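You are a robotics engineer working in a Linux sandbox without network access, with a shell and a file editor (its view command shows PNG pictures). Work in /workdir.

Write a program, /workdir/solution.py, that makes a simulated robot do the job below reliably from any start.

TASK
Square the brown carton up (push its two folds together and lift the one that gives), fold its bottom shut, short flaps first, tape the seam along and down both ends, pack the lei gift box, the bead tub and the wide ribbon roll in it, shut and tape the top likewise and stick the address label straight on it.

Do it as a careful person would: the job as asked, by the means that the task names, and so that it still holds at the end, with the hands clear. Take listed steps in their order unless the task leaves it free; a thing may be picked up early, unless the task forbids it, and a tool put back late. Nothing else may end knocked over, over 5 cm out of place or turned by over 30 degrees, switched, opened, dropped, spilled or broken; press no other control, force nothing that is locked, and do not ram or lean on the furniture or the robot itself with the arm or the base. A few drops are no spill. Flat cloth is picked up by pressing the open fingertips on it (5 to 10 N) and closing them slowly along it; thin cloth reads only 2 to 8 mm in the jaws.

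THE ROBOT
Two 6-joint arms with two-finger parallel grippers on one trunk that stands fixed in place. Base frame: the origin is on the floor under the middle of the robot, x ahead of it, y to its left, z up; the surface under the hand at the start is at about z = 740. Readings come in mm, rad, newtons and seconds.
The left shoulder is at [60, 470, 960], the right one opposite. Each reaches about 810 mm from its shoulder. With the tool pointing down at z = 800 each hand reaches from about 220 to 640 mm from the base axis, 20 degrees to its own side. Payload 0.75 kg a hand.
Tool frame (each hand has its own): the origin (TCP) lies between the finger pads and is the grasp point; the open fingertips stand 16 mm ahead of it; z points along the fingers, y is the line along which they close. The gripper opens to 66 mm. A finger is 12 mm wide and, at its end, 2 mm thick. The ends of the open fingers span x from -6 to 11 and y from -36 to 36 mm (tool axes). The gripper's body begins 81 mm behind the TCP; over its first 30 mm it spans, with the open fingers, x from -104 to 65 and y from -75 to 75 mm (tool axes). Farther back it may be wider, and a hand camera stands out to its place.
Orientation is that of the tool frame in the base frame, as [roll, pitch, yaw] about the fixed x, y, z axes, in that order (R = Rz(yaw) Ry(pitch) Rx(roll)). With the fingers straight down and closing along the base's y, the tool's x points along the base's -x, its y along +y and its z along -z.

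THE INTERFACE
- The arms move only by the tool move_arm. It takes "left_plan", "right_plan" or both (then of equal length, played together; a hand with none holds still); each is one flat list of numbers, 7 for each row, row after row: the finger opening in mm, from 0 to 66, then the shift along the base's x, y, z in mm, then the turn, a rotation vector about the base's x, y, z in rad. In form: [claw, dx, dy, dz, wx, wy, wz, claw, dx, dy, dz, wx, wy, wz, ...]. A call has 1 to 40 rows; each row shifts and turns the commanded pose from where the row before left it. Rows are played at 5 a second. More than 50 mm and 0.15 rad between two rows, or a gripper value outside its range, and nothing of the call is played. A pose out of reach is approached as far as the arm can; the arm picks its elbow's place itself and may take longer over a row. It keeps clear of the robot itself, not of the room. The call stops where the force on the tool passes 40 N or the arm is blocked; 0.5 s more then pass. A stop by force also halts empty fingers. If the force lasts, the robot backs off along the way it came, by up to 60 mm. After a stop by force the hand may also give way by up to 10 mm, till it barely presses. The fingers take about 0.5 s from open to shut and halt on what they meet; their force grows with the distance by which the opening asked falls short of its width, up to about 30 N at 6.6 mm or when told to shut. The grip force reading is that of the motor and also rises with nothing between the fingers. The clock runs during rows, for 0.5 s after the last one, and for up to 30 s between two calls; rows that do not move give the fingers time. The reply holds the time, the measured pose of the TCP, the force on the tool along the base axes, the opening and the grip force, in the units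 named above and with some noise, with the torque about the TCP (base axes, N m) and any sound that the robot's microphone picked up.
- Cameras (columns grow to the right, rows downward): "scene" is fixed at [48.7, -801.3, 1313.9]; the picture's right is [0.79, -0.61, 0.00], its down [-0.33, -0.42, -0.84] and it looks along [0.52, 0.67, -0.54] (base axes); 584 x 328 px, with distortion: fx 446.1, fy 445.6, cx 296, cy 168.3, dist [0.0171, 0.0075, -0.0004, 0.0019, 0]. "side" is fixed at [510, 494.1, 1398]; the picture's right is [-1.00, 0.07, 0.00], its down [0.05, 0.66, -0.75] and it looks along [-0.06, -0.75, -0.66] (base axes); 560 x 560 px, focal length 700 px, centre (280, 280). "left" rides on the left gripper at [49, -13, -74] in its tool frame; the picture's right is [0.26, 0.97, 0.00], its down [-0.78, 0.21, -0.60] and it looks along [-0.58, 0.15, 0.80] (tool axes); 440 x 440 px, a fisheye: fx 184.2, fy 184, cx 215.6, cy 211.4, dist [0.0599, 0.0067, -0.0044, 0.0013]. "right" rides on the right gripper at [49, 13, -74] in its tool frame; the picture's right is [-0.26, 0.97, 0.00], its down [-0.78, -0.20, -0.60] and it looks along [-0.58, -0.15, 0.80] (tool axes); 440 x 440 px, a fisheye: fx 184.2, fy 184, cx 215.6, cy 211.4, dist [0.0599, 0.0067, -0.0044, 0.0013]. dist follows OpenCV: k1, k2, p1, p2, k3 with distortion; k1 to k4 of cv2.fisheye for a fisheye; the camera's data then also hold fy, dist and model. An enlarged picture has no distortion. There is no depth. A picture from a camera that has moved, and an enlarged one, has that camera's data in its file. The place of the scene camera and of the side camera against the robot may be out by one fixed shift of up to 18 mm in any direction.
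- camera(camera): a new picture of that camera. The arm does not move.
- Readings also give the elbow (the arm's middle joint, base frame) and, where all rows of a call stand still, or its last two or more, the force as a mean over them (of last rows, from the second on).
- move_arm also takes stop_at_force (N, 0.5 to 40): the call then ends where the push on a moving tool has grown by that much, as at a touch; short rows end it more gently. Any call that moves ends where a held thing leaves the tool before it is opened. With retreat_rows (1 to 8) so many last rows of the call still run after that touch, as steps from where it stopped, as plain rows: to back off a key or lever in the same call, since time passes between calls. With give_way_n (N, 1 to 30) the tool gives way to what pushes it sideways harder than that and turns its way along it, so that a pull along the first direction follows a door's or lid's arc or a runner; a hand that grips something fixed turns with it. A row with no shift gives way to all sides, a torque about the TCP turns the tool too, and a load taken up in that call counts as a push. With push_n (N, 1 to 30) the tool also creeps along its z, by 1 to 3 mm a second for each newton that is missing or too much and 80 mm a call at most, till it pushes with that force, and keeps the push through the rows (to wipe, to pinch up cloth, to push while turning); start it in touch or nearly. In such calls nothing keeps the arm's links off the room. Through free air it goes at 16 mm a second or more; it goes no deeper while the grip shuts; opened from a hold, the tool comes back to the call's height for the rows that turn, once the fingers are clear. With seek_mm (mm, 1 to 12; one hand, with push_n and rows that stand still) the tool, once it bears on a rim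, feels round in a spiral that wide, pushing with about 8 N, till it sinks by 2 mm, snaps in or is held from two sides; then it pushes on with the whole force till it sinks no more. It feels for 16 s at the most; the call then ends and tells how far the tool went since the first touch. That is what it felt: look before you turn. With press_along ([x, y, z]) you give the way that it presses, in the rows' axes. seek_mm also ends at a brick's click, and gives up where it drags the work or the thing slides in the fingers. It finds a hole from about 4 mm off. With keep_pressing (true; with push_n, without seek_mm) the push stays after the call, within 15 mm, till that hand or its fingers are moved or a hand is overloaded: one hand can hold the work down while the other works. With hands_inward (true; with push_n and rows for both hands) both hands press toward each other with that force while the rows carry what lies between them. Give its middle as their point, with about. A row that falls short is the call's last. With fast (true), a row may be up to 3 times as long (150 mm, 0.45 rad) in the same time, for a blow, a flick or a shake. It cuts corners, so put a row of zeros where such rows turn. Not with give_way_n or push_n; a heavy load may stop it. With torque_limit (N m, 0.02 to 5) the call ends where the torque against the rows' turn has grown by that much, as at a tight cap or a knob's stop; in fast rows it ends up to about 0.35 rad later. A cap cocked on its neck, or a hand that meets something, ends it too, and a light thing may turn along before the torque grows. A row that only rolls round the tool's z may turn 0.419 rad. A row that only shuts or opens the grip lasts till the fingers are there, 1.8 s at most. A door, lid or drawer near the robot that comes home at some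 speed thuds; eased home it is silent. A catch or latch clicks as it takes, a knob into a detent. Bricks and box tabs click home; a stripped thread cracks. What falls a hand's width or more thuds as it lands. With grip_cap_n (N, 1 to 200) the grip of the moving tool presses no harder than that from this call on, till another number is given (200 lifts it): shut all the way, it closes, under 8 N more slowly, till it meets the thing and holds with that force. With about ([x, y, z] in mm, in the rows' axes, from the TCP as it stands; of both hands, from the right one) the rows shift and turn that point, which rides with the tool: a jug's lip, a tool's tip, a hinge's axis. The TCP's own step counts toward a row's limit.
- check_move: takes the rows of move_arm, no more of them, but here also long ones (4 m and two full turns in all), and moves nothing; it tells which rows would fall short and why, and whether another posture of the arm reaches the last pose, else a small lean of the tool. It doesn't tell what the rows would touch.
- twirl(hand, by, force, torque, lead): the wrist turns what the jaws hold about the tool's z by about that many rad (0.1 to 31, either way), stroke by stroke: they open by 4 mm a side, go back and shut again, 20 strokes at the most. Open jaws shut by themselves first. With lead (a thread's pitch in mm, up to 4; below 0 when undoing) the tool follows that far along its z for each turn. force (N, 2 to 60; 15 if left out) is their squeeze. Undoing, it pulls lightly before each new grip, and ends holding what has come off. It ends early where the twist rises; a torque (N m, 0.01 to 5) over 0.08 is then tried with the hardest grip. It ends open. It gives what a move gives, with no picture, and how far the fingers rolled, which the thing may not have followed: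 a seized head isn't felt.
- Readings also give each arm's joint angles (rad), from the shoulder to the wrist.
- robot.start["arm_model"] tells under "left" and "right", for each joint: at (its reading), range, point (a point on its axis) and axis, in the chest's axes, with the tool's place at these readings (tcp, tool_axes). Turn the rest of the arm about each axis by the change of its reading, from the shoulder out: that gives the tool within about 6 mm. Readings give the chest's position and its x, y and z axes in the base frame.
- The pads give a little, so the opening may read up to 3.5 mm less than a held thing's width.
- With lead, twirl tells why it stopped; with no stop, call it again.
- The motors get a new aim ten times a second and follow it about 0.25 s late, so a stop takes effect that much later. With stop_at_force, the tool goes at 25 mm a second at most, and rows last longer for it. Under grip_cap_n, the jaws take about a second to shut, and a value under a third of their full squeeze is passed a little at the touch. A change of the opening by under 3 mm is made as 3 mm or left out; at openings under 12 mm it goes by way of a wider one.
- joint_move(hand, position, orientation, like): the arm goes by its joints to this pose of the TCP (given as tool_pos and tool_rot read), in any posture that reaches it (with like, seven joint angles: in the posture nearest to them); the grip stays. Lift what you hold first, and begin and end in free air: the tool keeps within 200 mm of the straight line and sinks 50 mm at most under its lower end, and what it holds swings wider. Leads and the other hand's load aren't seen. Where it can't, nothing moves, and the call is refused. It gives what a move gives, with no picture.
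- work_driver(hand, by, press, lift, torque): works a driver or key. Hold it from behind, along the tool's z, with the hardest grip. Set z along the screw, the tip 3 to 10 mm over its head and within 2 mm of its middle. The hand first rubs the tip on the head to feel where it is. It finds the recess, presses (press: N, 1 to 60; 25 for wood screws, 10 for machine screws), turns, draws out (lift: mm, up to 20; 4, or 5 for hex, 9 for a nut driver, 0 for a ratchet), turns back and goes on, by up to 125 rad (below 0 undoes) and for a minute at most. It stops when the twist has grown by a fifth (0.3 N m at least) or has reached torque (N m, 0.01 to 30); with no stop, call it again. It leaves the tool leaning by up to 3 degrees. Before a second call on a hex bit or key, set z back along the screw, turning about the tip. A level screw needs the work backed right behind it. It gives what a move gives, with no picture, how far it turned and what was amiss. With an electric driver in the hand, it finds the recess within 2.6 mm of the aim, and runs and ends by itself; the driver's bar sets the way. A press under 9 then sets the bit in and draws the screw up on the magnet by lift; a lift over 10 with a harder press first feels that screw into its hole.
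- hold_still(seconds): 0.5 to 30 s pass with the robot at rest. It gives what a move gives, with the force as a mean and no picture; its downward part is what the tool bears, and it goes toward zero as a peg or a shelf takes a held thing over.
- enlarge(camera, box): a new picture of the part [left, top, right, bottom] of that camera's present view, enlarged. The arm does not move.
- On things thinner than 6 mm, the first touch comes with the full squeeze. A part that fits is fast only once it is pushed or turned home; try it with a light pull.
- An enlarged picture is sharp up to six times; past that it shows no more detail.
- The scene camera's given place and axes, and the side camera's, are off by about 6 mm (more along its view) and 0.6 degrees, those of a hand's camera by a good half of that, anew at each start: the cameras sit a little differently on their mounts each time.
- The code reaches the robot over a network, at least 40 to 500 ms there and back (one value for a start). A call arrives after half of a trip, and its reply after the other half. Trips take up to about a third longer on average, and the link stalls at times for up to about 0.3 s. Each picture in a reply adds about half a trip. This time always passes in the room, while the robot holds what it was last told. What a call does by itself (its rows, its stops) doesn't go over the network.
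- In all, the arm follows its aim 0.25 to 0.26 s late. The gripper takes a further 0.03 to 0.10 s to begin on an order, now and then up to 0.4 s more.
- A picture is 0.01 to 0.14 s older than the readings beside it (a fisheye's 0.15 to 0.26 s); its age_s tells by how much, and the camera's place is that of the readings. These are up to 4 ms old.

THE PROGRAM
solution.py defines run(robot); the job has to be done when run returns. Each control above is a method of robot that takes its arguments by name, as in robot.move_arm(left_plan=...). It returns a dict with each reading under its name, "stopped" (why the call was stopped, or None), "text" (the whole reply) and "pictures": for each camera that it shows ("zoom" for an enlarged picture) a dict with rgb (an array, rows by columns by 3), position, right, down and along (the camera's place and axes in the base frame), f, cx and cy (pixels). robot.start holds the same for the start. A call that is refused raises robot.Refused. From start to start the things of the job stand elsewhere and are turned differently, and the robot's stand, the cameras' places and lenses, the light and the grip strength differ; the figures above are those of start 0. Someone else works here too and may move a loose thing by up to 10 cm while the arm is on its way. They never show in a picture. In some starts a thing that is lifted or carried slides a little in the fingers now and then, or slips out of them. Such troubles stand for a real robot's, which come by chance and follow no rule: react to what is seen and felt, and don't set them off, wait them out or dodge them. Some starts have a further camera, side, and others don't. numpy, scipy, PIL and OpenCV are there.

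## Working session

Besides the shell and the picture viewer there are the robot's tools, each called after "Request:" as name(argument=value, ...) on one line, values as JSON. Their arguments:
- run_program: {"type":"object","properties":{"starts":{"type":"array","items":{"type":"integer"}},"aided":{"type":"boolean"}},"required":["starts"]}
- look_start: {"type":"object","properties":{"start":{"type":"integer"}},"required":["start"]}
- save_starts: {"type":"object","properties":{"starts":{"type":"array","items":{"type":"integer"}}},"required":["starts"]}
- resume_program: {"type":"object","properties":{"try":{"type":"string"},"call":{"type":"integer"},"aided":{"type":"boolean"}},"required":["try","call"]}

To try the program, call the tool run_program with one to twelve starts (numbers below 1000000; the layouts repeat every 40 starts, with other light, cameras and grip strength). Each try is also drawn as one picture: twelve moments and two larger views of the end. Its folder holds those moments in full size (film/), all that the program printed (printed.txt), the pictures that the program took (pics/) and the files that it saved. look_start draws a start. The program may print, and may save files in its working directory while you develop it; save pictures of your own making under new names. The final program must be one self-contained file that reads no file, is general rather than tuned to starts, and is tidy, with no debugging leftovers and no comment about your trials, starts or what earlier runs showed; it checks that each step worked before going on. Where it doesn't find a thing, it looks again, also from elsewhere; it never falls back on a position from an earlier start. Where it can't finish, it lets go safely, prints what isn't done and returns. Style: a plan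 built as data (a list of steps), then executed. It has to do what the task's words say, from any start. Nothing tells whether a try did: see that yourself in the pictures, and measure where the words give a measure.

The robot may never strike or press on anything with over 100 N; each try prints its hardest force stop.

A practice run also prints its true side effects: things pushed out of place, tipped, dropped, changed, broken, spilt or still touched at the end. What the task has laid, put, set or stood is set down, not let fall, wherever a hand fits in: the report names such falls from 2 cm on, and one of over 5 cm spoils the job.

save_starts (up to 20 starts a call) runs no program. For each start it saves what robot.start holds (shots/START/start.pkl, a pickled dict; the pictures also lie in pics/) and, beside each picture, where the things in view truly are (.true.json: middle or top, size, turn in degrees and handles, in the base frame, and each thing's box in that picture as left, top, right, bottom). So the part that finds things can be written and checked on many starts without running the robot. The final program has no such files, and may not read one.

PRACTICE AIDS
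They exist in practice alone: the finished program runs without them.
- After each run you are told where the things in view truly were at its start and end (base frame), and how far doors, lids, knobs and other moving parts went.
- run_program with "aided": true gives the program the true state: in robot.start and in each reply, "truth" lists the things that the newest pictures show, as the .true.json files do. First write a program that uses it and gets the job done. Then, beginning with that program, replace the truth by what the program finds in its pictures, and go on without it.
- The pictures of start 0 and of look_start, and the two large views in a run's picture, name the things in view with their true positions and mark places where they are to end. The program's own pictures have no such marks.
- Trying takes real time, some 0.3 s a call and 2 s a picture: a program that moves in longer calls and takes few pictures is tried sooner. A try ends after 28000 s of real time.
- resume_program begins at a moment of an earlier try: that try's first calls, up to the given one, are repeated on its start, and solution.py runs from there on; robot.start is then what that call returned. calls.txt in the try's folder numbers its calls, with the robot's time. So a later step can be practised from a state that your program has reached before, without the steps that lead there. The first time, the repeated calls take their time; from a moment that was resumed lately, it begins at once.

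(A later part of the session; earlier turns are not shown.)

```bash
cd /workdir; ls; wc src/*; cat src/a_geom.py src/b_arm.py
```

```text
dev
dry.sh
last.sh
logs.sh
old
pics
runs
shots
solution.py
src
src_old
start0
tlog.sh
tmp
tools_mont.py
      0       0       0 src/__pycache__
    112     342    2993 src/a_geom.py
    256    1545   12696 src/b_arm.py
    291    2050   15588 src/c_room.py
     92     550    5003 src/d_sight.py
    341    2212   18319 src/e_eyes.py
    871    5285   46976 src/f_job.py
     51     208    1826 src/g_plan.py
   2014   12192  103401 total
import numpy as np
from scipy.spatial.transform import Rotation

# ---------------------------------------------------------------- geometry

UP = np.array([0.0, 0.0, 1.0])


def vec(*values):
    return np.array(values, float)


def length(v):
    return np.linalg.norm(v, axis=-1)


def unit(v):
    return np.asarray(v, float) / length(v)[..., None]


def points(x, y, z):
    return np.stack(np.broadcast_arrays(x, y, z), -1).astype(float)


def rot(rotvec):
    return Rotation.from_rotvec(rotvec).as_matrix()


def rotvec(matrix):
    return Rotation.from_matrix(matrix).as_rotvec()


def axis_turn(degrees, i, j):
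    angle = np.radians(degrees)
    R = np.zeros(np.shape(angle) + (3, 3)) + np.eye(3)
    R[..., i, i] = R[..., j, j] = np.cos(angle)
    R[..., j, i], R[..., i, j] = np.sin(angle), -np.sin(angle)
    return R


def rot_x(degrees):
    return axis_turn(degrees, 1, 2)


def rot_y(degrees):
    return axis_turn(degrees, 2, 0)


def rot_z(degrees):
    return axis_turn(degrees, 0, 1)


def lean(heading, tilt, roll=0):
    """Tool axes for fingers that lean from straight down toward a heading (degrees)."""
    return rot_z(heading) @ rot_y(180 - tilt) @ rot_z(roll)


def aimed(along, closing):
    """Tool axes for fingers that point along one direction and close about along another."""
    z = unit(along)
    x = unit(np.cross(closing, z))
    return np.stack(np.broadcast_arrays(x, np.cross(z, x), z), -1)


def bearing(v):
    return np.degrees(np.arctan2(v[..., 1], v[..., 0]))


def wrap(degrees, period=360):
    return (degrees + period / 2) % period - period / 2


def grid(*ranges):
    """All combinations of the values, as one row for each range."""
    return np.array(np.meshgrid(*ranges, indexing="ij"), float).reshape(len(ranges), -1)


class Frame:
    """A rigid pose, or an array of them; calling it maps its own coordinates into the outer frame."""

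    def __init__(self, p=(0, 0, 0), R=np.eye(3)):
        self.p, self.R = np.array(p, float), np.array(R, float)

    def __call__(self, *point):
        return self.p + self.way(*point)

    def way(self, *direction):
        direction = np.asarray(direction[0], float) if len(direction) == 1 else points(*direction)
        return direction @ self.R.T if self.R.ndim == 2 else (self.R @ direction[..., None])[..., 0]

    def __matmul__(self, other):
        return Frame(self(other.p), self.R @ other.R)

    def inverse(self):
        back = Frame(R=np.swapaxes(self.R, -1, -2))
        return Frame(-back.way(self.p), back.R)

    def shifted(self, shift):
        return Frame(self.p + shift, self.R)

    def toward(self, other, part):
        turn = rot(part * rotvec(other.R @ self.R.T))
        return Frame(self.p + part * (other.p - self.p), turn @ self.R)

    @property
    def yaw(self):
        return bearing(self.R[..., 0])


def placed(own_point, at, R):
    """The pose with these axes that has its own point at a place."""
    return Frame(at - Frame(R=R).way(own_point), R)
from a_geom import *
import re
from dataclasses import dataclass, field, replace

# ---------------------------------------------------------------- the arms

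HANDS = ("left", "right")
OTHER = dict(zip(HANDS, HANDS[::-1]))
SHOULDER = {"left": vec(60, 470, 960), "right": vec(60, -470, 960)}
UPPER_ARM, FOREARM, HAND, CRANK = 305.85, 300.0, 199.7, 0.196
JOINT_RANGE = np.array([[-3.054, 3.054], [-1.815, 1.2217], [0.035, 3.107],
                        [-3.054, 3.054], [-1.8326, 2.199], [-3.054, 3.054]])
JOINT_SIGNS = {"left": vec(-1, 1, 1, -1, 1, -1), "right": np.ones(6)}
STIFFNESS = vec(65, 265, 227, 78, 90, 10.4) * 1e3   # N mm per rad
SAG = vec(0, 1.87, 2, 12, 10, 0) * 1e-6            # rad per N mm of the arm's own weight
FRICTION = vec(1, 3, 5.6, 4.6, 5, 4) * 1e-3         # rad that a moving joint trails by
LOAD_FRICTION = vec(0, 1.45, 0, 0, 0, 0) * 1e-6     # more of it, per N mm of weight


HOOK = [lambda *a: None]   # note(
def note(*a): return HOOK[0](*a)


class Trouble(Exception):
    """A step did not come out as it should."""


def chain(hand, q):
    """The tool's pose, and each joint's place and axis."""
    d = np.moveaxis(np.degrees(q), -1, 0)
    waist = rot_z(d[0])
    elbow = SHOULDER[hand] + (waist @ rot_y(d[1] + np.degrees(CRANK)))[..., 2] * UPPER_ARM
    forearm = waist @ rot_y(d[1] + d[2]) @ rot_z(d[3])
    wrist = elbow + forearm[..., 2] * FOREARM
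    R = forearm @ rot_y(d[4]) @ rot_z(d[5])
    places = np.broadcast_arrays(SHOULDER[hand], SHOULDER[hand], elbow, wrist, wrist, wrist)
    axes = np.broadcast_arrays(UP, waist[..., 1], waist[..., 1], forearm[..., 2], forearm[..., 1], R[..., 2])
    return Frame(wrist + R[..., 2] * HAND, R), np.array(places), np.array(axes)


def posture(hand, pose, flip=1):
    """The joint angles that give a tool pose, with the wrist bent one way or the other, and the reach left."""
    w = pose(0, 0, -HAND) - SHOULDER[hand]
    spare = UPPER_ARM + FOREARM - length(w)
    d = np.clip(length(w), 10, UPPER_ARM + FOREARM - 0.01)
    rise = np.arccos((UPPER_ARM ** 2 + d * d - FOREARM ** 2) / (2 * UPPER_ARM * d))
    bend = np.arccos((d * d - UPPER_ARM ** 2 - FOREARM ** 2) / (2 * UPPER_ARM * FOREARM))
    q = [np.radians(bearing(w)), np.arctan2(length(w[..., :2]), w[..., 2]) - rise - CRANK, bend + CRANK]
    M = rot_y(-np.degrees(q[1] + q[2])) @ rot_z(-np.degrees(q[0])) @ pose.R
    q += [np.arctan2(flip * M[..., 1, 2], flip * M[..., 0, 2]), flip * np.arccos(np.clip(M[..., 2, 2], -1, 1)),
          np.arctan2(flip * M[..., 2, 1], -flip * M[..., 2, 0])]
    return np.stack(q, -1), spare


def torques(places, axes, point, force, joints=6):
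    """Joint torques (N mm) of a force at a point that the first so many joints carry."""
    torque = np.einsum("ij,ij->i", axes, np.cross(point - places, force))
    torque[joints:] = 0
    return torque


def own_weight(tool, places, axes):
    shoulder, _, elbow, wrist = places[:4]
    return (torques(places, axes, 0.3 * shoulder + 0.7 * elbow, -7.85 * UP, 2)
            + torques(places, axes, 0.4 * elbow + 0.6 * wrist, -7.26 * UP, 3)
            + torques(places, axes, tool(-10, 0, -120), -9.32 * UP))


@dataclass
class Aim:
    """Where a tool is to be, how far open, and with what force it is to push there."""
    pose: Frame = None
    grip: float = None
    push: np.ndarray = field(default_factory=lambda: np.zeros(3))
    carton: object = None   # the carton as it will be by then, where the move changes it
    flip: int = 1           # the way that the wrist is bent
    q: np.ndarray = None    # the joint angles, where the arm is to go there by its joints


class Arm:
    """Turns aims into rows, making up for the soft joints' sag and friction."""

    camera_error = Frame()                  # how its camera sits, against how it is said to
    contact = vec(0, 0, 12)                 # where in the tool frame its pushes act
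    load, load_at = 0.0, vec(0, 0, 0)       # the weight that it carries, and where
    cargo, holds = np.zeros((0, 4)), 0.0    # that thing as balls in the tool frame, and its width

    def __init__(self, hand, reading):
        self.hand = hand
        self.offset = np.zeros(6)   # true joint angles less their readings
        self.read(reading)
        self.restart(self.width, sagging=0.6)

    def empty(self):
        self.contact, self.load, self.cargo, self.holds = Arm.contact, Arm.load, Arm.cargo, Arm.holds

    def read(self, reading):
        get = lambda name: reading[f"{self.hand}_{name}"]
        self.reading = Frame(get("tool_pos"), Rotation.from_euler("xyz", get("tool_rot")).as_matrix())
        self.force = np.array(reading.get(f"{self.hand}_mean force") or get("force"), float)
        self.width = get("width")
        self.joints = np.delete(get("joint angles"), 2) * JOINT_SIGNS[self.hand]

    @property
    def pose(self):
        """Where the tool truly is."""
        true, read = (chain(self.hand, q)[0] for q in (self.joints + self.offset, self.joints))
        return true @ read.inverse() @ self.reading

    def restart(self, grip, sagging=0.0):
        """Take the measured pose as the commanded one, as the robot does after a stop."""
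        self.q = self.loaded = self.joints + self.offset
        self.aim = Aim(self.pose, min(grip, 66), flip=np.sign(self.q[4]))
        sag = sagging * SAG * own_weight(*chain(self.hand, self.q))
        self.command = chain(self.hand, self.joints - sag)[0] if sagging else self.reading
        self.slack = np.zeros(6)
        self.trim = np.zeros(6)

    def rebase(self):
        """Keep the command as it is, now that the offsets are known."""
        command = self.command
        self.restart(self.aim.grip)
        self.command = command

    def crept(self, push):
        """Account for the way that the robot has crept by itself to push with a force."""
        way = unit(push)
        pose = self.aim.pose.shifted(way * (way @ (self.pose.p - self.aim.pose.p)))
        self.order(replace(self.aim, pose=pose, push=self.aim.push + push))
        self.command = self.command.shifted(way * (way @ (self.wanted.p - self.command.p)))

    def order(self, aim):
        """The opening and the pose to command for an aim."""
        self.q, spare = posture(self.hand, aim.pose, aim.flip) if aim.q is None else (aim.q, 0)
        self.aim = replace(aim, flip=np.sign(self.q[4]), q=None)
        if spare < 0:
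            raise Trouble(f"a place is out of the {self.hand} arm's reach")
        tool, places, axes = chain(self.hand, self.q)
        weight = own_weight(tool, places, axes)
        effort = (torques(places, axes, tool(self.contact), aim.push)
                  + torques(places, axes, tool(self.load_at), self.load * UP))
        loaded = self.q + self.trim + effort / STIFFNESS
        self.slack = np.clip(self.slack + (loaded - self.loaded) / 0.004, -1, 1)
        self.loaded = loaded
        friction = FRICTION + LOAD_FRICTION * np.abs(weight)
        self.motors = loaded - self.offset - SAG * weight + 0.9 * friction * self.slack
        self.wanted = chain(self.hand, self.motors)[0]
        return aim.grip, self.wanted

    def row(self, grip, pose):
        shift, turn = pose.p - self.command.p, rotvec(pose.R @ self.command.R.T)
        shift *= min(1, 49.5 / (length(shift) + 1e-9))
        turn *= min(1, 0.149 / (length(turn) + 1e-9))
        self.command = Frame(self.command.p + shift, rot(turn) @ self.command.R)
        return [float(v) for v in (grip, *shift, *turn)]


class Arms:
    """Both arms, moved together through lists of aims."""

    def __init__(self, robot):
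        self.robot = robot
        self.arm = {hand: Arm(hand, robot.start) for hand in HANDS}

    def __getitem__(self, hand):
        return self.arm[hand]

    def move(self, speed=150, turn=35, wait=0, may_stop=False, touch=None, press=None, **paths):
        """Play left= and right= aims leg by leg, at so many mm and degrees a second."""
        paths = {h: list(p) if isinstance(p, list) else [p] for h, p in paths.items() if p}
        rows = {hand: [] for hand in paths}
        for leg in range(max(map(len, paths.values()))):
            legs, count = {}, 1
            for hand, path in paths.items():
                old = self[hand].aim
                new = path[leg] if leg < len(path) else old
                new = Aim(new) if isinstance(new, Frame) else new
                new = replace(new, pose=new.pose or old.pose, grip=old.grip if new.grip is None else new.grip)
                angle = np.degrees(length(rotvec(new.pose.R @ old.pose.R.T)))
                seconds = max(length(new.pose.p - old.pose.p) / speed, angle / turn, length(new.push - old.push) / 20)
                legs[hand], count = (old, self[hand].q, new), max(count, int(np.ceil(5 * seconds - 0.05)))
            for hand, (old, q, new) in legs.items():
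                for part in np.arange(1, count + 1) / count:
                    rows[hand].append(self[hand].order(Aim(
                        old.pose.toward(new.pose, part), new.grip, old.push + part * (new.push - old.push),
                        flip=old.flip, q=None if new.q is None else q + part * (new.q - q))))
        for hand in rows:
            rows[hand] += rows[hand][-1:] * wait
        if touch:
            return self.play(rows, True, stop_at_force=touch)
        if press is None:
            return self.play(rows, may_stop)
        done = self.play(rows, may_stop, push_n=float(np.linalg.norm(press)),
                         press_along=[float(v) for v in unit(press)])
        for hand in rows if done else ():
            self[hand].crept(np.array(press, float))
        return done

    def play(self, orders, may_stop=False, **options):
        """Send orders as rows. An empty hand that has only brushed past something goes on."""
        while any(orders.values()):
            reply = self.robot.move_arm(**options, **{
                f"{hand}_plan": [v for order in some[:40] for v in self[hand].row(*order)]
                for hand, some in orders.items()})
            why = reply["stopped"] or "".join(f"{key}: {reply[key]}" for key in reply if "out of reach" in key)
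            brushed = re.search(r"row (\d+) \((\w+) hand\): the held thing left", why)
            brushed = brushed and not self[brushed[2]].holds and int(brushed[1])
            for hand, arm in self.arm.items():
                arm.read(reply)
                if reply["stopped"]:
                    arm.command = arm.reading
                if why and not brushed and hand in orders:
                    arm.restart(orders[hand][0][0], sagging=0 if reply["stopped"] else 1)
                elif reply["stopped"] and hand not in orders:
                    self.robot.move_arm(**{f"{hand}_plan": arm.row(*arm.order(arm.aim)) + arm.row(*arm.order(arm.aim))})
            if why and not brushed:
                if may_stop:
                    return False
                raise Trouble("a move ended early: " + why)
            orders = {hand: some[min(brushed, len(some) - 1) if brushed else 40:] for hand, some in orders.items()}
        return True

    def swing(self, hand, aim):
        """Go a short way by the joints, as rows cannot where the wrist is straight."""
        arm = self[hand]
        arm.command = arm.order(aim)[1]
        reply = self.robot.joint_move(hand=hand, position=arm.command.p.tolist(),
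                                      orientation=Rotation.from_matrix(arm.command.R).as_euler("xyz").tolist(),
                                      like=np.insert(arm.motors * JOINT_SIGNS[hand], 2, 0).tolist())
        for each in self.arm.values():
            each.read(reply)
        if reply["stopped"]:
            arm.restart(aim.grip)
            raise Trouble("a move ended early: " + reply["stopped"])

    def rest(self, seconds):
        reply = self.robot.hold_still(seconds=seconds)
        for arm in self.arm.values():
            arm.read(reply)

    def squeeze(self, hand, force=200):
        """Shut the fingers with no more than this force."""
        arm = self[hand]
        self.play({hand: [arm.order(replace(arm.aim, grip=0))] * 6}, grip_cap_n=force)
        return arm.width

    def settle(self, *hands, within=1.5, tries=2):
        """Trim the commands until the free-standing tools read as aimed."""
        for _ in range(tries):
            off = [h for h in hands if np.linalg.norm(self[h].pose.p - self[h].aim.pose.p) > within]
            if not off:
                return
            for hand in off:
                arm = self[hand]
                arm.trim += 0.8 * np.clip(arm.q - posture(hand, arm.pose, arm.aim.flip)[0], -0.03, 0.03)
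            self.move(**{hand: self[hand].aim for hand in off})wc: src/__pycache__: Is a directory
```

```bash
cd /workdir; cat src/c_room.py src/g_plan.py dev/main.py
```

```text
from b_arm import *
from contextlib import contextmanager, suppress
from functools import cache
from scipy.spatial.distance import cdist

# ---------------------------------------------------------------- keeping clear

# The hand as balls (x, y, z, radius) in the tool frame; a finger's y counts from its tip's inner face.
FINGER_BALLS = np.array([(x, y, z, r) for xs, y, z, r in [
    ((-1.5, 5.5), 1.2, 14.5, 1.5), ((-3, 6), 2.7, 8, 2.3), ((-5, 6), 4.5, 0, 3), ((-7, 6), 7.3, -10, 5),
    ((-8, 6), 10, -20, 7), ((-12, 12), 13, -35, 8.5), ((-17, 17), 16, -50, 10), ((-17, 17), 17, -68, 10)]
    for x in xs])
BODY_BALLS = np.array(
    [(x, y, -90, 12) for x in (-9, 9) for y in (-66, -46, 46, 66)]
    + [(x, y, -90, 12) for x in (-17, 17) for y in (-24, 0, 24)]
    + [(x, y, -117, 18) for x in (-28, -6) for y in (-12, 12)]
    + [(x, y, z, 13) for x in (-107, -76) for y in (-13, 13) for z in (-103, -126)]
    + [(50, 0, -85, 22), (-52, 0, -135, 15), (0, 0, -150, 30), (0, 0, -175, 30), (0, 0, -200, 32)], float)


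def arm_balls(hand, q, width, cargo=np.zeros((0, 4)), grown=True):
    """The whole arm as balls, each grown by the room that it is to keep: none at the fingertips."""
    tool, (shoulder, _, elbow, wrist, _, _), _ = chain(hand, q)
    fingers = FINGER_BALLS + (0, width / 2, 0, 0)
    balls = np.vstack([fingers, fingers * (1, -1, 1, 1), BODY_BALLS])
    balls[:, 3] += grown * np.minimum(0.11 * (16 - balls[:, 2]) - 4, 12)
    balls = np.vstack([balls, cargo])
    links = np.concatenate([np.linspace(wrist, elbow, 9)[1:], np.linspace(elbow, shoulder, 8)[1:4]])
    centres = np.concatenate([tool.p[..., None, :] + balls[:, :3] @ np.swapaxes(tool.R, -1, -2),
                              np.moveaxis(links, 0, -2)], -2)
    radii = np.r_[balls[:, 3], np.full(len(links), 46)]
    return np.concatenate([centres, np.broadcast_to(radii[:, None], centres[..., :1].shape)], -1)


@dataclass
class Block:
    """A box or an upright drum: the pose of its middle, and its size."""
    pose: Frame
    size: tuple
    round: bool = False

    def corners(self):
        return self.pose(grid((-1, 1), (-1, 1), (-1, 1)).T * self.size / 2)

    def distance(self, at):
        own = (at - self.pose.p) @ self.pose.R
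        x, y, z = np.moveaxis(np.abs(own) - np.asarray(self.size) / 2, -1, 0)
        if self.round:
            x, y = length(own[..., :2]) - self.size[0] / 2, -np.inf
        outside = np.sqrt(np.maximum(x, 0) ** 2 + np.maximum(y, 0) ** 2 + np.maximum(z, 0) ** 2)
        return outside + np.minimum(np.maximum(np.maximum(x, y), z), 0)


def distances(balls, blocks, others=None):
    """How far each ball is from the nearest block or other ball."""
    flat = balls.reshape(-1, 4)
    nearest = np.min([block.distance(flat[:, :3]) for block in blocks], 0, initial=np.inf)
    if others is not None:
        nearest = np.minimum(nearest, (cdist(flat[:, :3], others[:, :3]) - others[:, 3]).min(1) + 6)
    return (nearest - flat[:, 3]).reshape(balls.shape[:-1])


TABLE_Z = 740.0
PLATFORM = [Block(Frame((0, 0, 735)), (360, 1400, 200))] + [
    Block(Frame((60, y, 880)), (200, 180, 170)) for y in (470, -470)]

# ---------------------------------------------------------------- the carton

CARD, FLAP, SHUT = 3.2, 76.0, (90,) * 4
END, SIDE, TOP = 113.2, 78.2, 52.5            # the shut carton's outer faces, from its middle
WALLS = [(220.0, 101.0), (150.0, 94.0)] * 2   # length and height, in turn round the carton


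@dataclass
class Carton:
    """The carton about its middle: x along the long walls, z along the folds between the walls."""
    pose: Frame
    angle: float = 90.0              # between the first wall and the second
    upper: tuple = (0, 0, 0, 0)      # how far each flap at the +z end is folded in
    lower: tuple = (0, 0, 0, 0)

    def wall(self, i):
        """The middle of a wall, with x along it and y into the carton."""
        turn = rot_z(180 * (i // 2) + self.angle * (i % 2))
        across = rot_z(180 * ((i + 1) // 2) + self.angle * ((i + 1) % 2))[:, 0] * WALLS[i - 1][0] / 2
        return self.pose @ Frame(-across - turn[:, 1] * CARD / 2, turn)

    def flap(self, i, angle=None, end=1):
        """The middle of a flap's crease, with z toward its free edge and y out of its inner face."""
        if angle is None:
            angle = (self.upper if end > 0 else self.lower)[i]
        return self.wall(i) @ Frame((0, 0, end * WALLS[i][1] / 2), rot_y(90 - 90 * end) @ rot_x(-angle))

    def blocks(self):
        blocks = [Block(self.wall(i), (length, CARD, height)) for i, (length, height) in enumerate(WALLS)]
        for end in (1, -1):
            blocks += [Block(self.flap(i, end=end) @ Frame((0, 0, FLAP / 2)), (length - 6, CARD, FLAP))
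                       for i, (length, _) in enumerate(WALLS)]
        return blocks

    def opened(self, angle):
        """The same carton opened to another angle, with its first wall where it is."""
        other = replace(self, angle=angle)
        return replace(other, pose=other.pose.shifted(self.wall(0).p - other.wall(0).p))

    def set_down(self, pose, height=0):
        """The same carton in another pose, raised or sunk till it stands so high above the table."""
        lowest = min(block.corners()[:, 2].min() for block in replace(self, pose=pose).blocks())
        return replace(self, pose=pose.shifted((TABLE_Z + height - lowest) * UP))

    def renamed(self):
        """The same carton, with its axes turned so that its ends change names."""
        swap = lambda flaps: tuple(flaps[i] for i in (2, 1, 0, 3))
        return Carton(self.pose @ Frame(R=rot_x(180)), 180 - self.angle, swap(self.lower), swap(self.upper))


# ---------------------------------------------------------------- the tape gun
# Its axes, as it lies: x from the handle to the nose, y the way that the tape trails, z up.

GUN_GRIP, GUN_ROLL, ROLLER = vec(-43, -17, -4), vec(35.5, 8.5, -1), vec(141.5, -50.5, -1)
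ROLLER_RADIUS, GUN_WEIGHT, HANDLE_WIDTH = 12.0, 3.0, 21.8
GUN_HELD = placed(GUN_GRIP, vec(8, 0, 2), rot_y(-49) @ np.diag([1, -1, -1]))   # about how it hangs in the tool frame
GUN_BALLS = np.array([(x, -17, 0, 22) for x in (-140, -115, -90, -65)]
                     + [(*(GUN_ROLL + rot_z(a)[:, 0] * 28), 34) for a in range(0, 360, 60)]
                     + [(x, y, -26, 12) for x in (-30, 0, 30, 60) for y in (-20, 15)]
                     + [(x, y - x / 2, -26, 12) for x in (80, 100, 120) for y in (14, 32)]
                     + [(*(ROLLER + (0, 0, z)), 5) for z in (-26, 22)])


# ---------------------------------------------------------------- choosing postures and ways

PARKED = {"left": Aim(Frame((370, 330, 1000), lean(-20, 0)), 66), "right": Aim(Frame((370, -470, 1000), lean(20, 0)), 66)}


class Room:
    """What stands round the arms, and the choice of postures and ways that keep clear of it."""

    ENOUGH = vec(25, 12, 12, 12)   # spare reach (mm), wrist bend and joint travel (degrees), room (mm)
    LEAST = -5                     # the smallest of these margins that will do
    strain, limit = 0, np.inf      # how awkward a plan is so far, and from where on it is given up

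    def __init__(self, arms):
        self.arms = arms
        self.things = {"robot": PLATFORM, "table": [Block(Frame((600, 0, TABLE_Z - 20)), (800, 2000, 40))]}
        self.carton = None

    def blocks(self, carton=None, without=()):
        carton = carton or self.carton
        things = dict(self.things, carton=carton.blocks() if carton else [])
        return [block for name, blocks in things.items() if name not in without for block in blocks]

    def balls(self, hand, aim=None):
        arm = self.arms[hand]
        aim = aim or arm.aim
        return arm_balls(hand, posture(hand, aim.pose, aim.flip)[0], max(aim.grip, arm.holds), arm.cargo)

    def strains(self, margins, enough=12):
        return (np.maximum(1 - margins / enough, 0) ** 2).sum(-1) + 99 * (margins.min(-1) < self.LEAST)

    def allow(self, margin, what):
        self.bear(self.strains(vec(margin)), what)

    def bear(self, strain, what):
        self.strain += strain
        if strain >= 99 or self.strain >= self.limit:
            raise Trouble(f"the {what} has no room")

    @contextmanager
    def trying(self):
        """Try a part of a plan that has alternatives."""
        before = self.strain
        try:
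            yield
        except Trouble:
            self.strain = before

    def choose(self, hand, path, options, cost=0, beside=None, without=(), flips=(1, -1)):
        """Of the lists of aims path(*option), one for each column of options, the easiest to follow.

        With beside, the other hand follows those aims meanwhile; if it is empty, that hand is left out.
        """
        arm, other = self.arms[hand], OTHER[hand]
        flip = np.repeat(flips, options.shape[1])
        cost = np.tile(np.broadcast_to(cost - np.min(cost), options.shape[1]), len(flips)) + 0.03 * (flip != arm.aim.flip)
        options, count = np.tile(options, len(flips)), len(flip)
        aims = path(*options)
        beside = [self.arms[other].aim] if beside is None else beside
        solved = [posture(hand, aim.pose.shifted(np.zeros((count, 3))), flip) for aim in aims]
        q, reach = np.array([q for q, _ in solved]), np.min([spare for _, spare in solved], 0) - 8
        low, high = JOINT_RANGE.T + arm.offset
        travel = np.degrees(np.minimum(q - low, high - q).min((0, 2))) - 7
        travel -= 99 * (np.abs(np.diff(q, axis=0)).max((0, 2), initial=0) > 2)
        margins = np.column_stack([reach, np.degrees(abs(q[..., 4]).min(0)) - 17, travel, np.full(count, 99)])

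        @cache
        def around(i):
            others = self.balls(other, beside[min(i, len(beside) - 1)]) if beside else None
            return self.blocks(aims[i].carton, without), others

        unseen, strains = np.ones(count, bool), lambda: self.strains(margins, self.ENOUGH) + cost
        spare = min(99, self.limit - self.strain)
        while unseen[best := strains().argmin()] and strains()[best] < (worst := strains()[~unseen].min(initial=spare)):
            some = np.flatnonzero(unseen)[np.argsort(strains()[unseen], kind="stable")[:64]]
            unseen[some] = False
            for i in np.arange(-1, len(aims) - 1) % len(aims):
                some = some[strains()[some] < worst]
                if len(some):
                    balls = arm_balls(hand, q[i, some], max(aims[i].grip, arm.holds), arm.cargo)
                    room = distances(balls, *around(i))
                    room = np.where((balls[..., 3] < 6) & (room > 0), 99, room).min(1)
                    margins[some, 3] = np.minimum(margins[some, 3], room)
        self.margins, self.chosen = margins[best], options[:, best]
        self.bear(strains()[best], f"{hand} arm")
        return [replace(aim, flip=flip[best]) for aim in path(*self.chosen)]

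    def best_spot(self, plan, spots, cost, patience=45):
        """Of the columns of spots, one where plan(*spot) is easy for its cost: sought at random, and round the best."""
        scaled = spots.T / (np.ptp(spots, axis=1) + 1)
        untried = list(np.argsort(cost.argsort().argsort() * np.random.default_rng(0).random(len(cost)) ** 2))
        best, idle = None, 0
        while untried and (best is None or idle < patience):
            i = untried.pop(0 if best is None or idle % 3 else length(scaled[untried] - scaled[best]).argmin())
            self.strain, idle = 0, idle + (cost[i] < self.limit)
            with suppress(Trouble):
                self.bear(cost[i], "carton")
                plan(*spots[:, i])
                best, idle, self.limit = i, 0, self.strain - 0.02
        self.limit = np.inf
        if best is None:
            raise Trouble("there is no free place on the table")
        return spots[:, best]

    def way(self, hand, aim, others):
        """Postures that lead to an aim through free air: straight, or else up, round and down again."""
        arm, blocks, random = self.arms[hand], self.blocks(), np.random.default_rng(0)
        start, end = arm.q, posture(hand, aim.pose, aim.flip)[0]

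        def room(q):
            balls = arm_balls(hand, q, max(aim.grip, arm.holds), arm.cargo)
            balls[..., 3] = np.maximum(balls[..., 3], 10)
            return balls[..., :3], distances(balls, blocks, others)

        def clear(q, slope):
            """Parts that begin or end close to something have to draw away from it steadily."""
            places, left = room(q)
            needed = [there - 2 + slope * length(places - place) for place, there in ends]
            return np.all(left >= np.minimum(10, np.minimum(*needed)))

        def detour(spread):
            rises = random.uniform(-50, 220, (2, 1)).clip(0, 700 * spread) * (UP + random.normal(0, 0.25, (2, 3)))
            up, down = (posture(hand, at.pose.shifted(rise), at.flip)[0] for at, rise in zip((arm.aim, aim), rises))
            between = up + random.random() * (down - up) + spread * random.normal((0, -0.7, 0, 0, 0, 0))
            low = np.min([np.maximum(JOINT_RANGE[:, 0] + 0.15, (-2, -2, 0.5, -3, -3, -3)), start, end], 0)
            high = np.max([JOINT_RANGE[:, 1] - 0.15, start, end], 0)
            corners = np.clip([start, up, between, down, end], low, high)
            return corners, np.r_[0, np.cumsum(np.abs(np.diff(corners, axis=0) * (2, 2, 2, 1, 1, 1)).max(1) + 1e-6)]

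        ends = room(start), room(end)
        for slope, spread in grid((0.15, 0.03), (0, 0.1, 0.2, 0.2, 0.3, 0.3, 0.4, 0.4, 0.6, 0.6, 0.9)).T:
            for corners, along in sorted((detour(spread) for _ in range(40 if spread else 1)), key=lambda d: d[1][-1]):
                at = lambda parts: np.column_stack([np.interp(parts * along[-1], along, c) for c in corners.T])
                if all(clear(at(np.linspace(0, 1, n)[1:-1]), slope) for n in (10, int(along[-1] / 0.035) + 3)):
                    steps = np.r_[0.3, 0.7, np.ones(int(along[-1] / 0.11)), 0.7, 0.3]
                    return at(np.cumsum(steps) / steps.sum())
        raise Trouble(f"the {hand} arm finds no free way")

    def travel(self, **aims):
        """Bring the hands to their aims, together where their ways lie apart."""
        ways, sweeps = {}, {}
        free = lambda hand: distances(self.balls(hand, aims[hand]), [], self.balls(OTHER[hand])).min()
        order = sorted(aims, key=free, reverse=True)
        if len(order) == 2 and free(order[0]) < 15:
            self.travel(**{order[1]: PARKED[order[1]]})
        for hand in order:
            arm, other = self.arms[hand], OTHER[hand]
            qs = self.way(hand, aims[hand], self.balls(other, aims[other] if other in ways else None))
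            ways[hand] = [Aim(chain(hand, q)[0], aims[hand].grip, q=q) for q in qs]
            sweeps[hand] = arm_balls(hand, np.vstack([arm.q, qs[::-2]]), 66, arm.cargo).reshape(-1, 4)
        straight = {hand: [i for i, aim in enumerate(way) if abs(aim.q[4]) < 0.22] for hand, way in ways.items()}
        apart = len(ways) == 1 or distances(sweeps["left"], [], sweeps["right"]).min() > 5
        if apart and not any(straight.values()):
            self.arms.move(**ways, speed=240, turn=42)
            return
        for hand, way in ways.items():
            done = 0
            for i in straight[hand] + [len(way)]:
                if i > done:
                    self.arms.move(**{hand: way[done:i]}, speed=240, turn=42)
                if i < len(way) and (i + 1 not in straight[hand] or i % 6 == 0):
                    self.arms.swing(hand, way[min(i + 1, len(way) - 1)])
                done = i + 1
from f_job import *

# ---------------------------------------------------------------- the plan

TRIES = 4
PLAN = [
    ("find the things", Job.survey),
    ("make room beside the carton", Job.clear_gun),
    ("square the carton up", Job.square),
    ("stand it bottom up", Job.stand_on_end),
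    ("fold the bottom's short flaps", Job.fold_short_flaps),
    ("fold the bottom's long flaps", Job.fold_long_flaps),
    ("tape the bottom", Job.tape),
    ("turn the carton over", Job.turn_over),
    ("bend the far flap out of the way", Job.open_far_flap),
    ("pack the lei gift box", Job.pack, "gift box"),
    ("pack the ribbon roll", Job.pack, "ribbon roll"),
    ("pack the bead tub", Job.pack, "bead tub"),
    ("fold the top's short flaps", Job.fold_short_flaps),
    ("turn the far flap up again", Job.raise_far_flap),
    ("fold the top's long flaps", Job.fold_long_flaps),
    ("tape the top", Job.tape),
    ("stick the label on", Job.stick_label),
    ("put the tape gun back", Job.restore_gun),
    ("take the hands away", Job.park, *HANDS),
]


def attempt(job, name, action, *arguments):
    """Try a step till its checks pass; after a failure the hands let go and it begins with a new look."""
    failures = (Trouble, job.arms.robot.Refused)
    for _ in range(TRIES):
        try:
            action(job, *arguments)
            return True
        except failures as trouble:
            note("trouble", trouble)
            print(f"{name}: {trouble}")
            with suppress(*failures):
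                job.recover()
    with suppress(*failures):
        job.park(*HANDS)
    return False


def run(robot):
    job = Job(robot)
    for number, step in enumerate(PLAN):
        if not attempt(job, *step):
            print("Not done: " + "; ".join(name for name, *_ in PLAN[number:]))
            return
"""runs the real plan with logging and checkpoints"""
import os
os.environ.setdefault('OPENBLAS_NUM_THREADS','1')
import sys,pickle,builtins,warnings,time,copy,traceback; sys.path.insert(0,'/workdir/src'); warnings.simplefilter('ignore')
from g_plan import *
import g_plan,b_arm
from PIL import Image
np.set_printoptions(precision=1,suppress=True,linewidth=200); cv2.setNumThreads(1)
G=type('G',(),dict(see=False,echo=False,job=None))
def I(v): return '('+','.join('%.0f'%(round(x)+0.) for x in np.ravel(v))+')'
def log(*a):
    with open('log.txt','a') as f: print(G.rb.n,*a,file=f)
    if G.echo: print(*a)
class Spy:
    def __init__(s,robot,n=0): s.rb=robot; s.start=robot.start; s.n=n; s.Refused=robot.Refused; s.T={}; s.r=robot.start; s.fresh=True
    def __getattr__(s,name):
        if name.startswith('__'): raise AttributeError(name)
        def f(**k):
            s.n+=1; r=getattr(s.rb,name)(**k)
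            if 'truth' in r and r.get('pictures'):
                if s.fresh: s.T={}
                s.T.update({t['name']:t for t in r['truth']}); s.fresh=False
            if 'left_tool_pos' in r and not r.get('pictures'):
                s.r=r; s.fresh=True
                with open('track.pkl','ab') as fh: pickle.dump((s.n,name,{k:v for k,v in r.items() if k not in('truth','text')},{h:(a.aim.pose,a.aim.push,a.aim.grip,a.offset,a.command,a.contact) for h,a in G.job.arms.arm.items()}),fh)
            for key in r:
                if 'sound' in key: log('SOUND',r[key])
            if r.get('stopped'): log('STOP',r['stopped'][:110])
            return r
        return f
NAMES={'gift box':'lei gift box','bead tub':'bead tub','ribbon roll':'wide ribbon roll','label':'address label','gun':'red tape gun'}
def flaps(T): return ' '.join(e[0].upper()+I([T.get(f'brown carton {w} {e} flap',{}).get('now',999) for w in ws]).replace('999','?') for e,ws in(('bottom',('front','right','back','left')),('top',('back','right','front','left'))))
def cerr(c,T):
    f=T.get('brown carton'); w=[T.get(f'brown carton {n} wall') for n in('left','right')]
    return ('err'+I([*min((c.wall(i).p-f['centre'] for i in(0,2)),key=length),wrap(c.pose.yaw-f['yaw'],180)]) if f else '')+' a'+I([x['now'] for x in w if x][:1])+' '+flaps(T)
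def proj(c,P):
    Q=np.asarray(P,float)-c['position']; return vec(c['cx'],c['cy'])+c['f']*vec(Q@c['right'],Q@c['down'])/(Q@c['along'])
def zoom(cam,P,half):
    c=G.cams[cam]; u,v=proj(c,P); h=c['f']*half/length(P-c['position']); W,H={'scene':(584,328),'side':(560,560)}[cam]; w=h*W/H; u=np.clip(u,w,W-w); v=np.clip(v,h,H-h)
    r=G.rb.enlarge(camera=cam,box=[max(0,int(u-w)),max(0,int(v-h)),min(W,int(u+w)),min(H,int(v+h))]); Image.fromarray(r['pictures']['zoom']['rgb']).save(f'p{G.rb.n:04d}.png')
def hook(kind,*a):
    T=G.rb.T; j=G.job
    if kind=='fit':
        views,model,q=a; out=[]
        for v,m in list(zip(views,silhouettes(views,*model)))[-3:]:
            im=v.rgb.copy(); im[cv2.dilate(m,np.ones((3,3)))>m]=(0,255,0); out.append(im)
        Image.fromarray(np.hstack(out)).save(f'f{G.rb.n:04d}.jpg',quality=88)
        pickle.dump(dict(views=[{k:x for k,x in v.__dict__.items() if k!='rgb'} for v in views],T=T,carton=j.carton,poses=j.eyes.poses),open(f'f{G.rb.n:04d}.pkl','wb'))
    elif kind=='locate':
        t=T.get(NAMES.get(a[0])); log(' ',a[0],I(a[1].p[:2]),I(a[1].yaw),'q%.2f'%a[2],t and 'err'+I([*(a[1].p-t['centre']),wrap(a[1].yaw-t['yaw'],90)*(len(SHAPES[a[0]].yaws)>1),t['tilt']]))
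    elif kind=='carton':
        c,q=a; e=cerr(c,T)
        log(' ',sys._getframe(3).f_code.co_name[:4],I([*c.pose.p[:2],c.pose.yaw]),'a%.0f'%c.angle,I(c.upper),'q%.2f'%q,e)
    elif kind=='gun':
        t=T.get('red tape gun'); P=j.arms['right'].pose@a[0]; log('   held',I(a[0](ROLLER)),'q%.2f'%a[1],t and 'err'+I(P.p-t['centre'])+I(P(-94.5,-17,0)-t['handles'][0]))
    elif kind=='see':
        if G.see:
            zoom('side' if 'side' in G.cams else 'scene',j.carton.pose.p+30*UP,230 if 'side' in G.cams else 190); log('   see',cerr(j.carton,G.rb.T))
    elif kind=='trouble':
        log('TROUBLE',a[0],[f'{f.name}:{f.lineno}' for f in traceback.extract_tb(a[0].__traceback__)[1:]],getattr(j.room,'margins','') if 'room' in str(a[0]) else ''); G.troubles+=1
        if G.cams and j.carton: zoom('side' if 'side' in G.cams else 'scene',j.carton.pose.p+30*UP,260)
        if G.troubles>G.patience: raise KeyboardInterrupt
    else: log('  ',kind,*[I(x) if isinstance(x,np.ndarray) else round(x,1) if isinstance(x,float) else x for x in a])
b_arm.HOOK[0]=hook
_init=View.__init__
def init(s,*a): _init(s,*a); s.n=G.rb.n if G.job else 0
View.__init__=init
_choose,_spot=Room.choose,Room.best_spot
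def choose(s,hand,*a,**k):
    o=_choose(s,hand,*a,**k)
    if not G.spot and s.margins.min()<2: log('   tight',sys._getframe(1).f_code.co_name,hand,I(s.chosen),o[0].flip,I(s.margins))
    return o
def spot(s,plan,*a):
    G.spot=True; t=time.process_time(); why={}
    def p(*x):
        try: plan(*x)
        except Trouble as e:
            f=[f for f in traceback.extract_tb(e.__traceback__) if 'f_job' in f.filename][-1]; why.setdefault(f'{f.name}:{f.lineno}'+(str(e)[4:6]+str(s.margins.argmin()) if 'arm' in str(e) else ''),[]).append((-round(s.strain),I(x))); raise
    try:
        try: o=_spot(s,p,*a)
        except Trouble: log({k:(len(v),max(v)) for k,v in why.items()}); raise
        s.strain=0; plan(*o); log('   spot',sys._getframe(1).f_code.co_name,I(o),'s%.1f %.0fs'%(s.strain,time.process_time()-t)); return o
    finally: G.spot=False
_way=Room.way
def way(s,hand,aim,others):
    for w,a in(('from',s.arms[hand].aim),('to',aim)):
        b=s.balls(hand,replace(a,grip=aim.grip)); b[:,3]=np.minimum(b[:,3],10); D={n:distances(b,k)+b[:,3] for n,k in dict(s.things,carton=s.carton.blocks() if s.carton else []).items() if k and n not in('table','robot','unseen')}
        D={n:(round(d.min()),int(d.argmin())) for n,d in D.items() if d.min()<17}
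        if D: log('   near',w,hand,[f.name for f in traceback.extract_stack() if 'f_job' in f.filename][-2:],D)
    try: return _way(s,hand,aim,others)
    except Trouble:
        for a in(s.arms[hand].aim,aim):
            b=s.balls(hand,replace(a,grip=aim.grip)); D={n:distances(b,k) for n,k in dict(s.things,carton=s.carton.blocks() if s.carton else []).items() if k}; D['arm']=distances(b,PLATFORM[1:],others)
            log('   noway',hand,I(a.pose.p),I(np.degrees(posture(hand,a.pose,a.flip)[0])),{n:(round(d.min()),int(d.argmin())) for n,d in D.items() if d.min()<15})
        raise
Room.way=way
Room.choose,Room.best_spot,G.spot=choose,spot,False
def save(k):
    j=G.job; rb=j.arms.robot; j.arms.robot=None; pickle.dump((k,j,G.cams),open(f'ck_{rb.n}.pkl','wb')); j.arms.robot=rb
def go(robot,frm=None,until=99,see=False,patience=6,job=None,first=0):
    G.see,G.patience,G.troubles=see,patience,0
    if frm:
        k,job,G.cams=pickle.load(open(f'/workdir/runs/{frm[0]}/ck_{frm[1]}.pkl','rb')); G.rb=job.arms.robot=Spy(robot,frm[1]); first=first or k
    else:
        G.rb=Spy(robot); job=job or Job(G.rb); job.arms.robot=G.rb
        G.cams={c:{k:v for k,v in p.items() if k!='rgb'} for c,p in robot.start.get('pictures',{}).items() if c in('side','scene')}
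    G.job=job
    try:
        for k in range(first,min(until,len(PLAN))):
            log('==',k,PLAN[k][0],'t%.0f'%G.rb.r['time'],time.strftime('%H:%M'))
            if not attempt(job,*PLAN[k]): log('GAVE UP'); return
            save(k+1)
        log('END t%.0f'%G.rb.r['time'],time.strftime('%H:%M'))
    except KeyboardInterrupt: log('ABORT')
    except Exception: log('CRASH',[f"{f.name}:{f.lineno}" for f in traceback.extract_tb(sys.exc_info()[2])],repr(sys.exc_info()[1]))
def ctx(robot,frm):
    G.see,G.patience,G.troubles=True,0,0
    G.k,job,G.cams=pickle.load(open(f'/workdir/runs/{frm[0]}/ck_{frm[1]}.pkl','rb')); G.rb=job.arms.robot=Spy(robot,frm[1]); G.job=job
    return job
def guarded(f):
    def g(robot):
        try: f(robot)
        except Exception: log('CRASH',[f"{f.name}:{f.lineno}" for f in traceback.extract_tb(sys.exc_info()[2])],repr(sys.exc_info()[1]))
    return g
```

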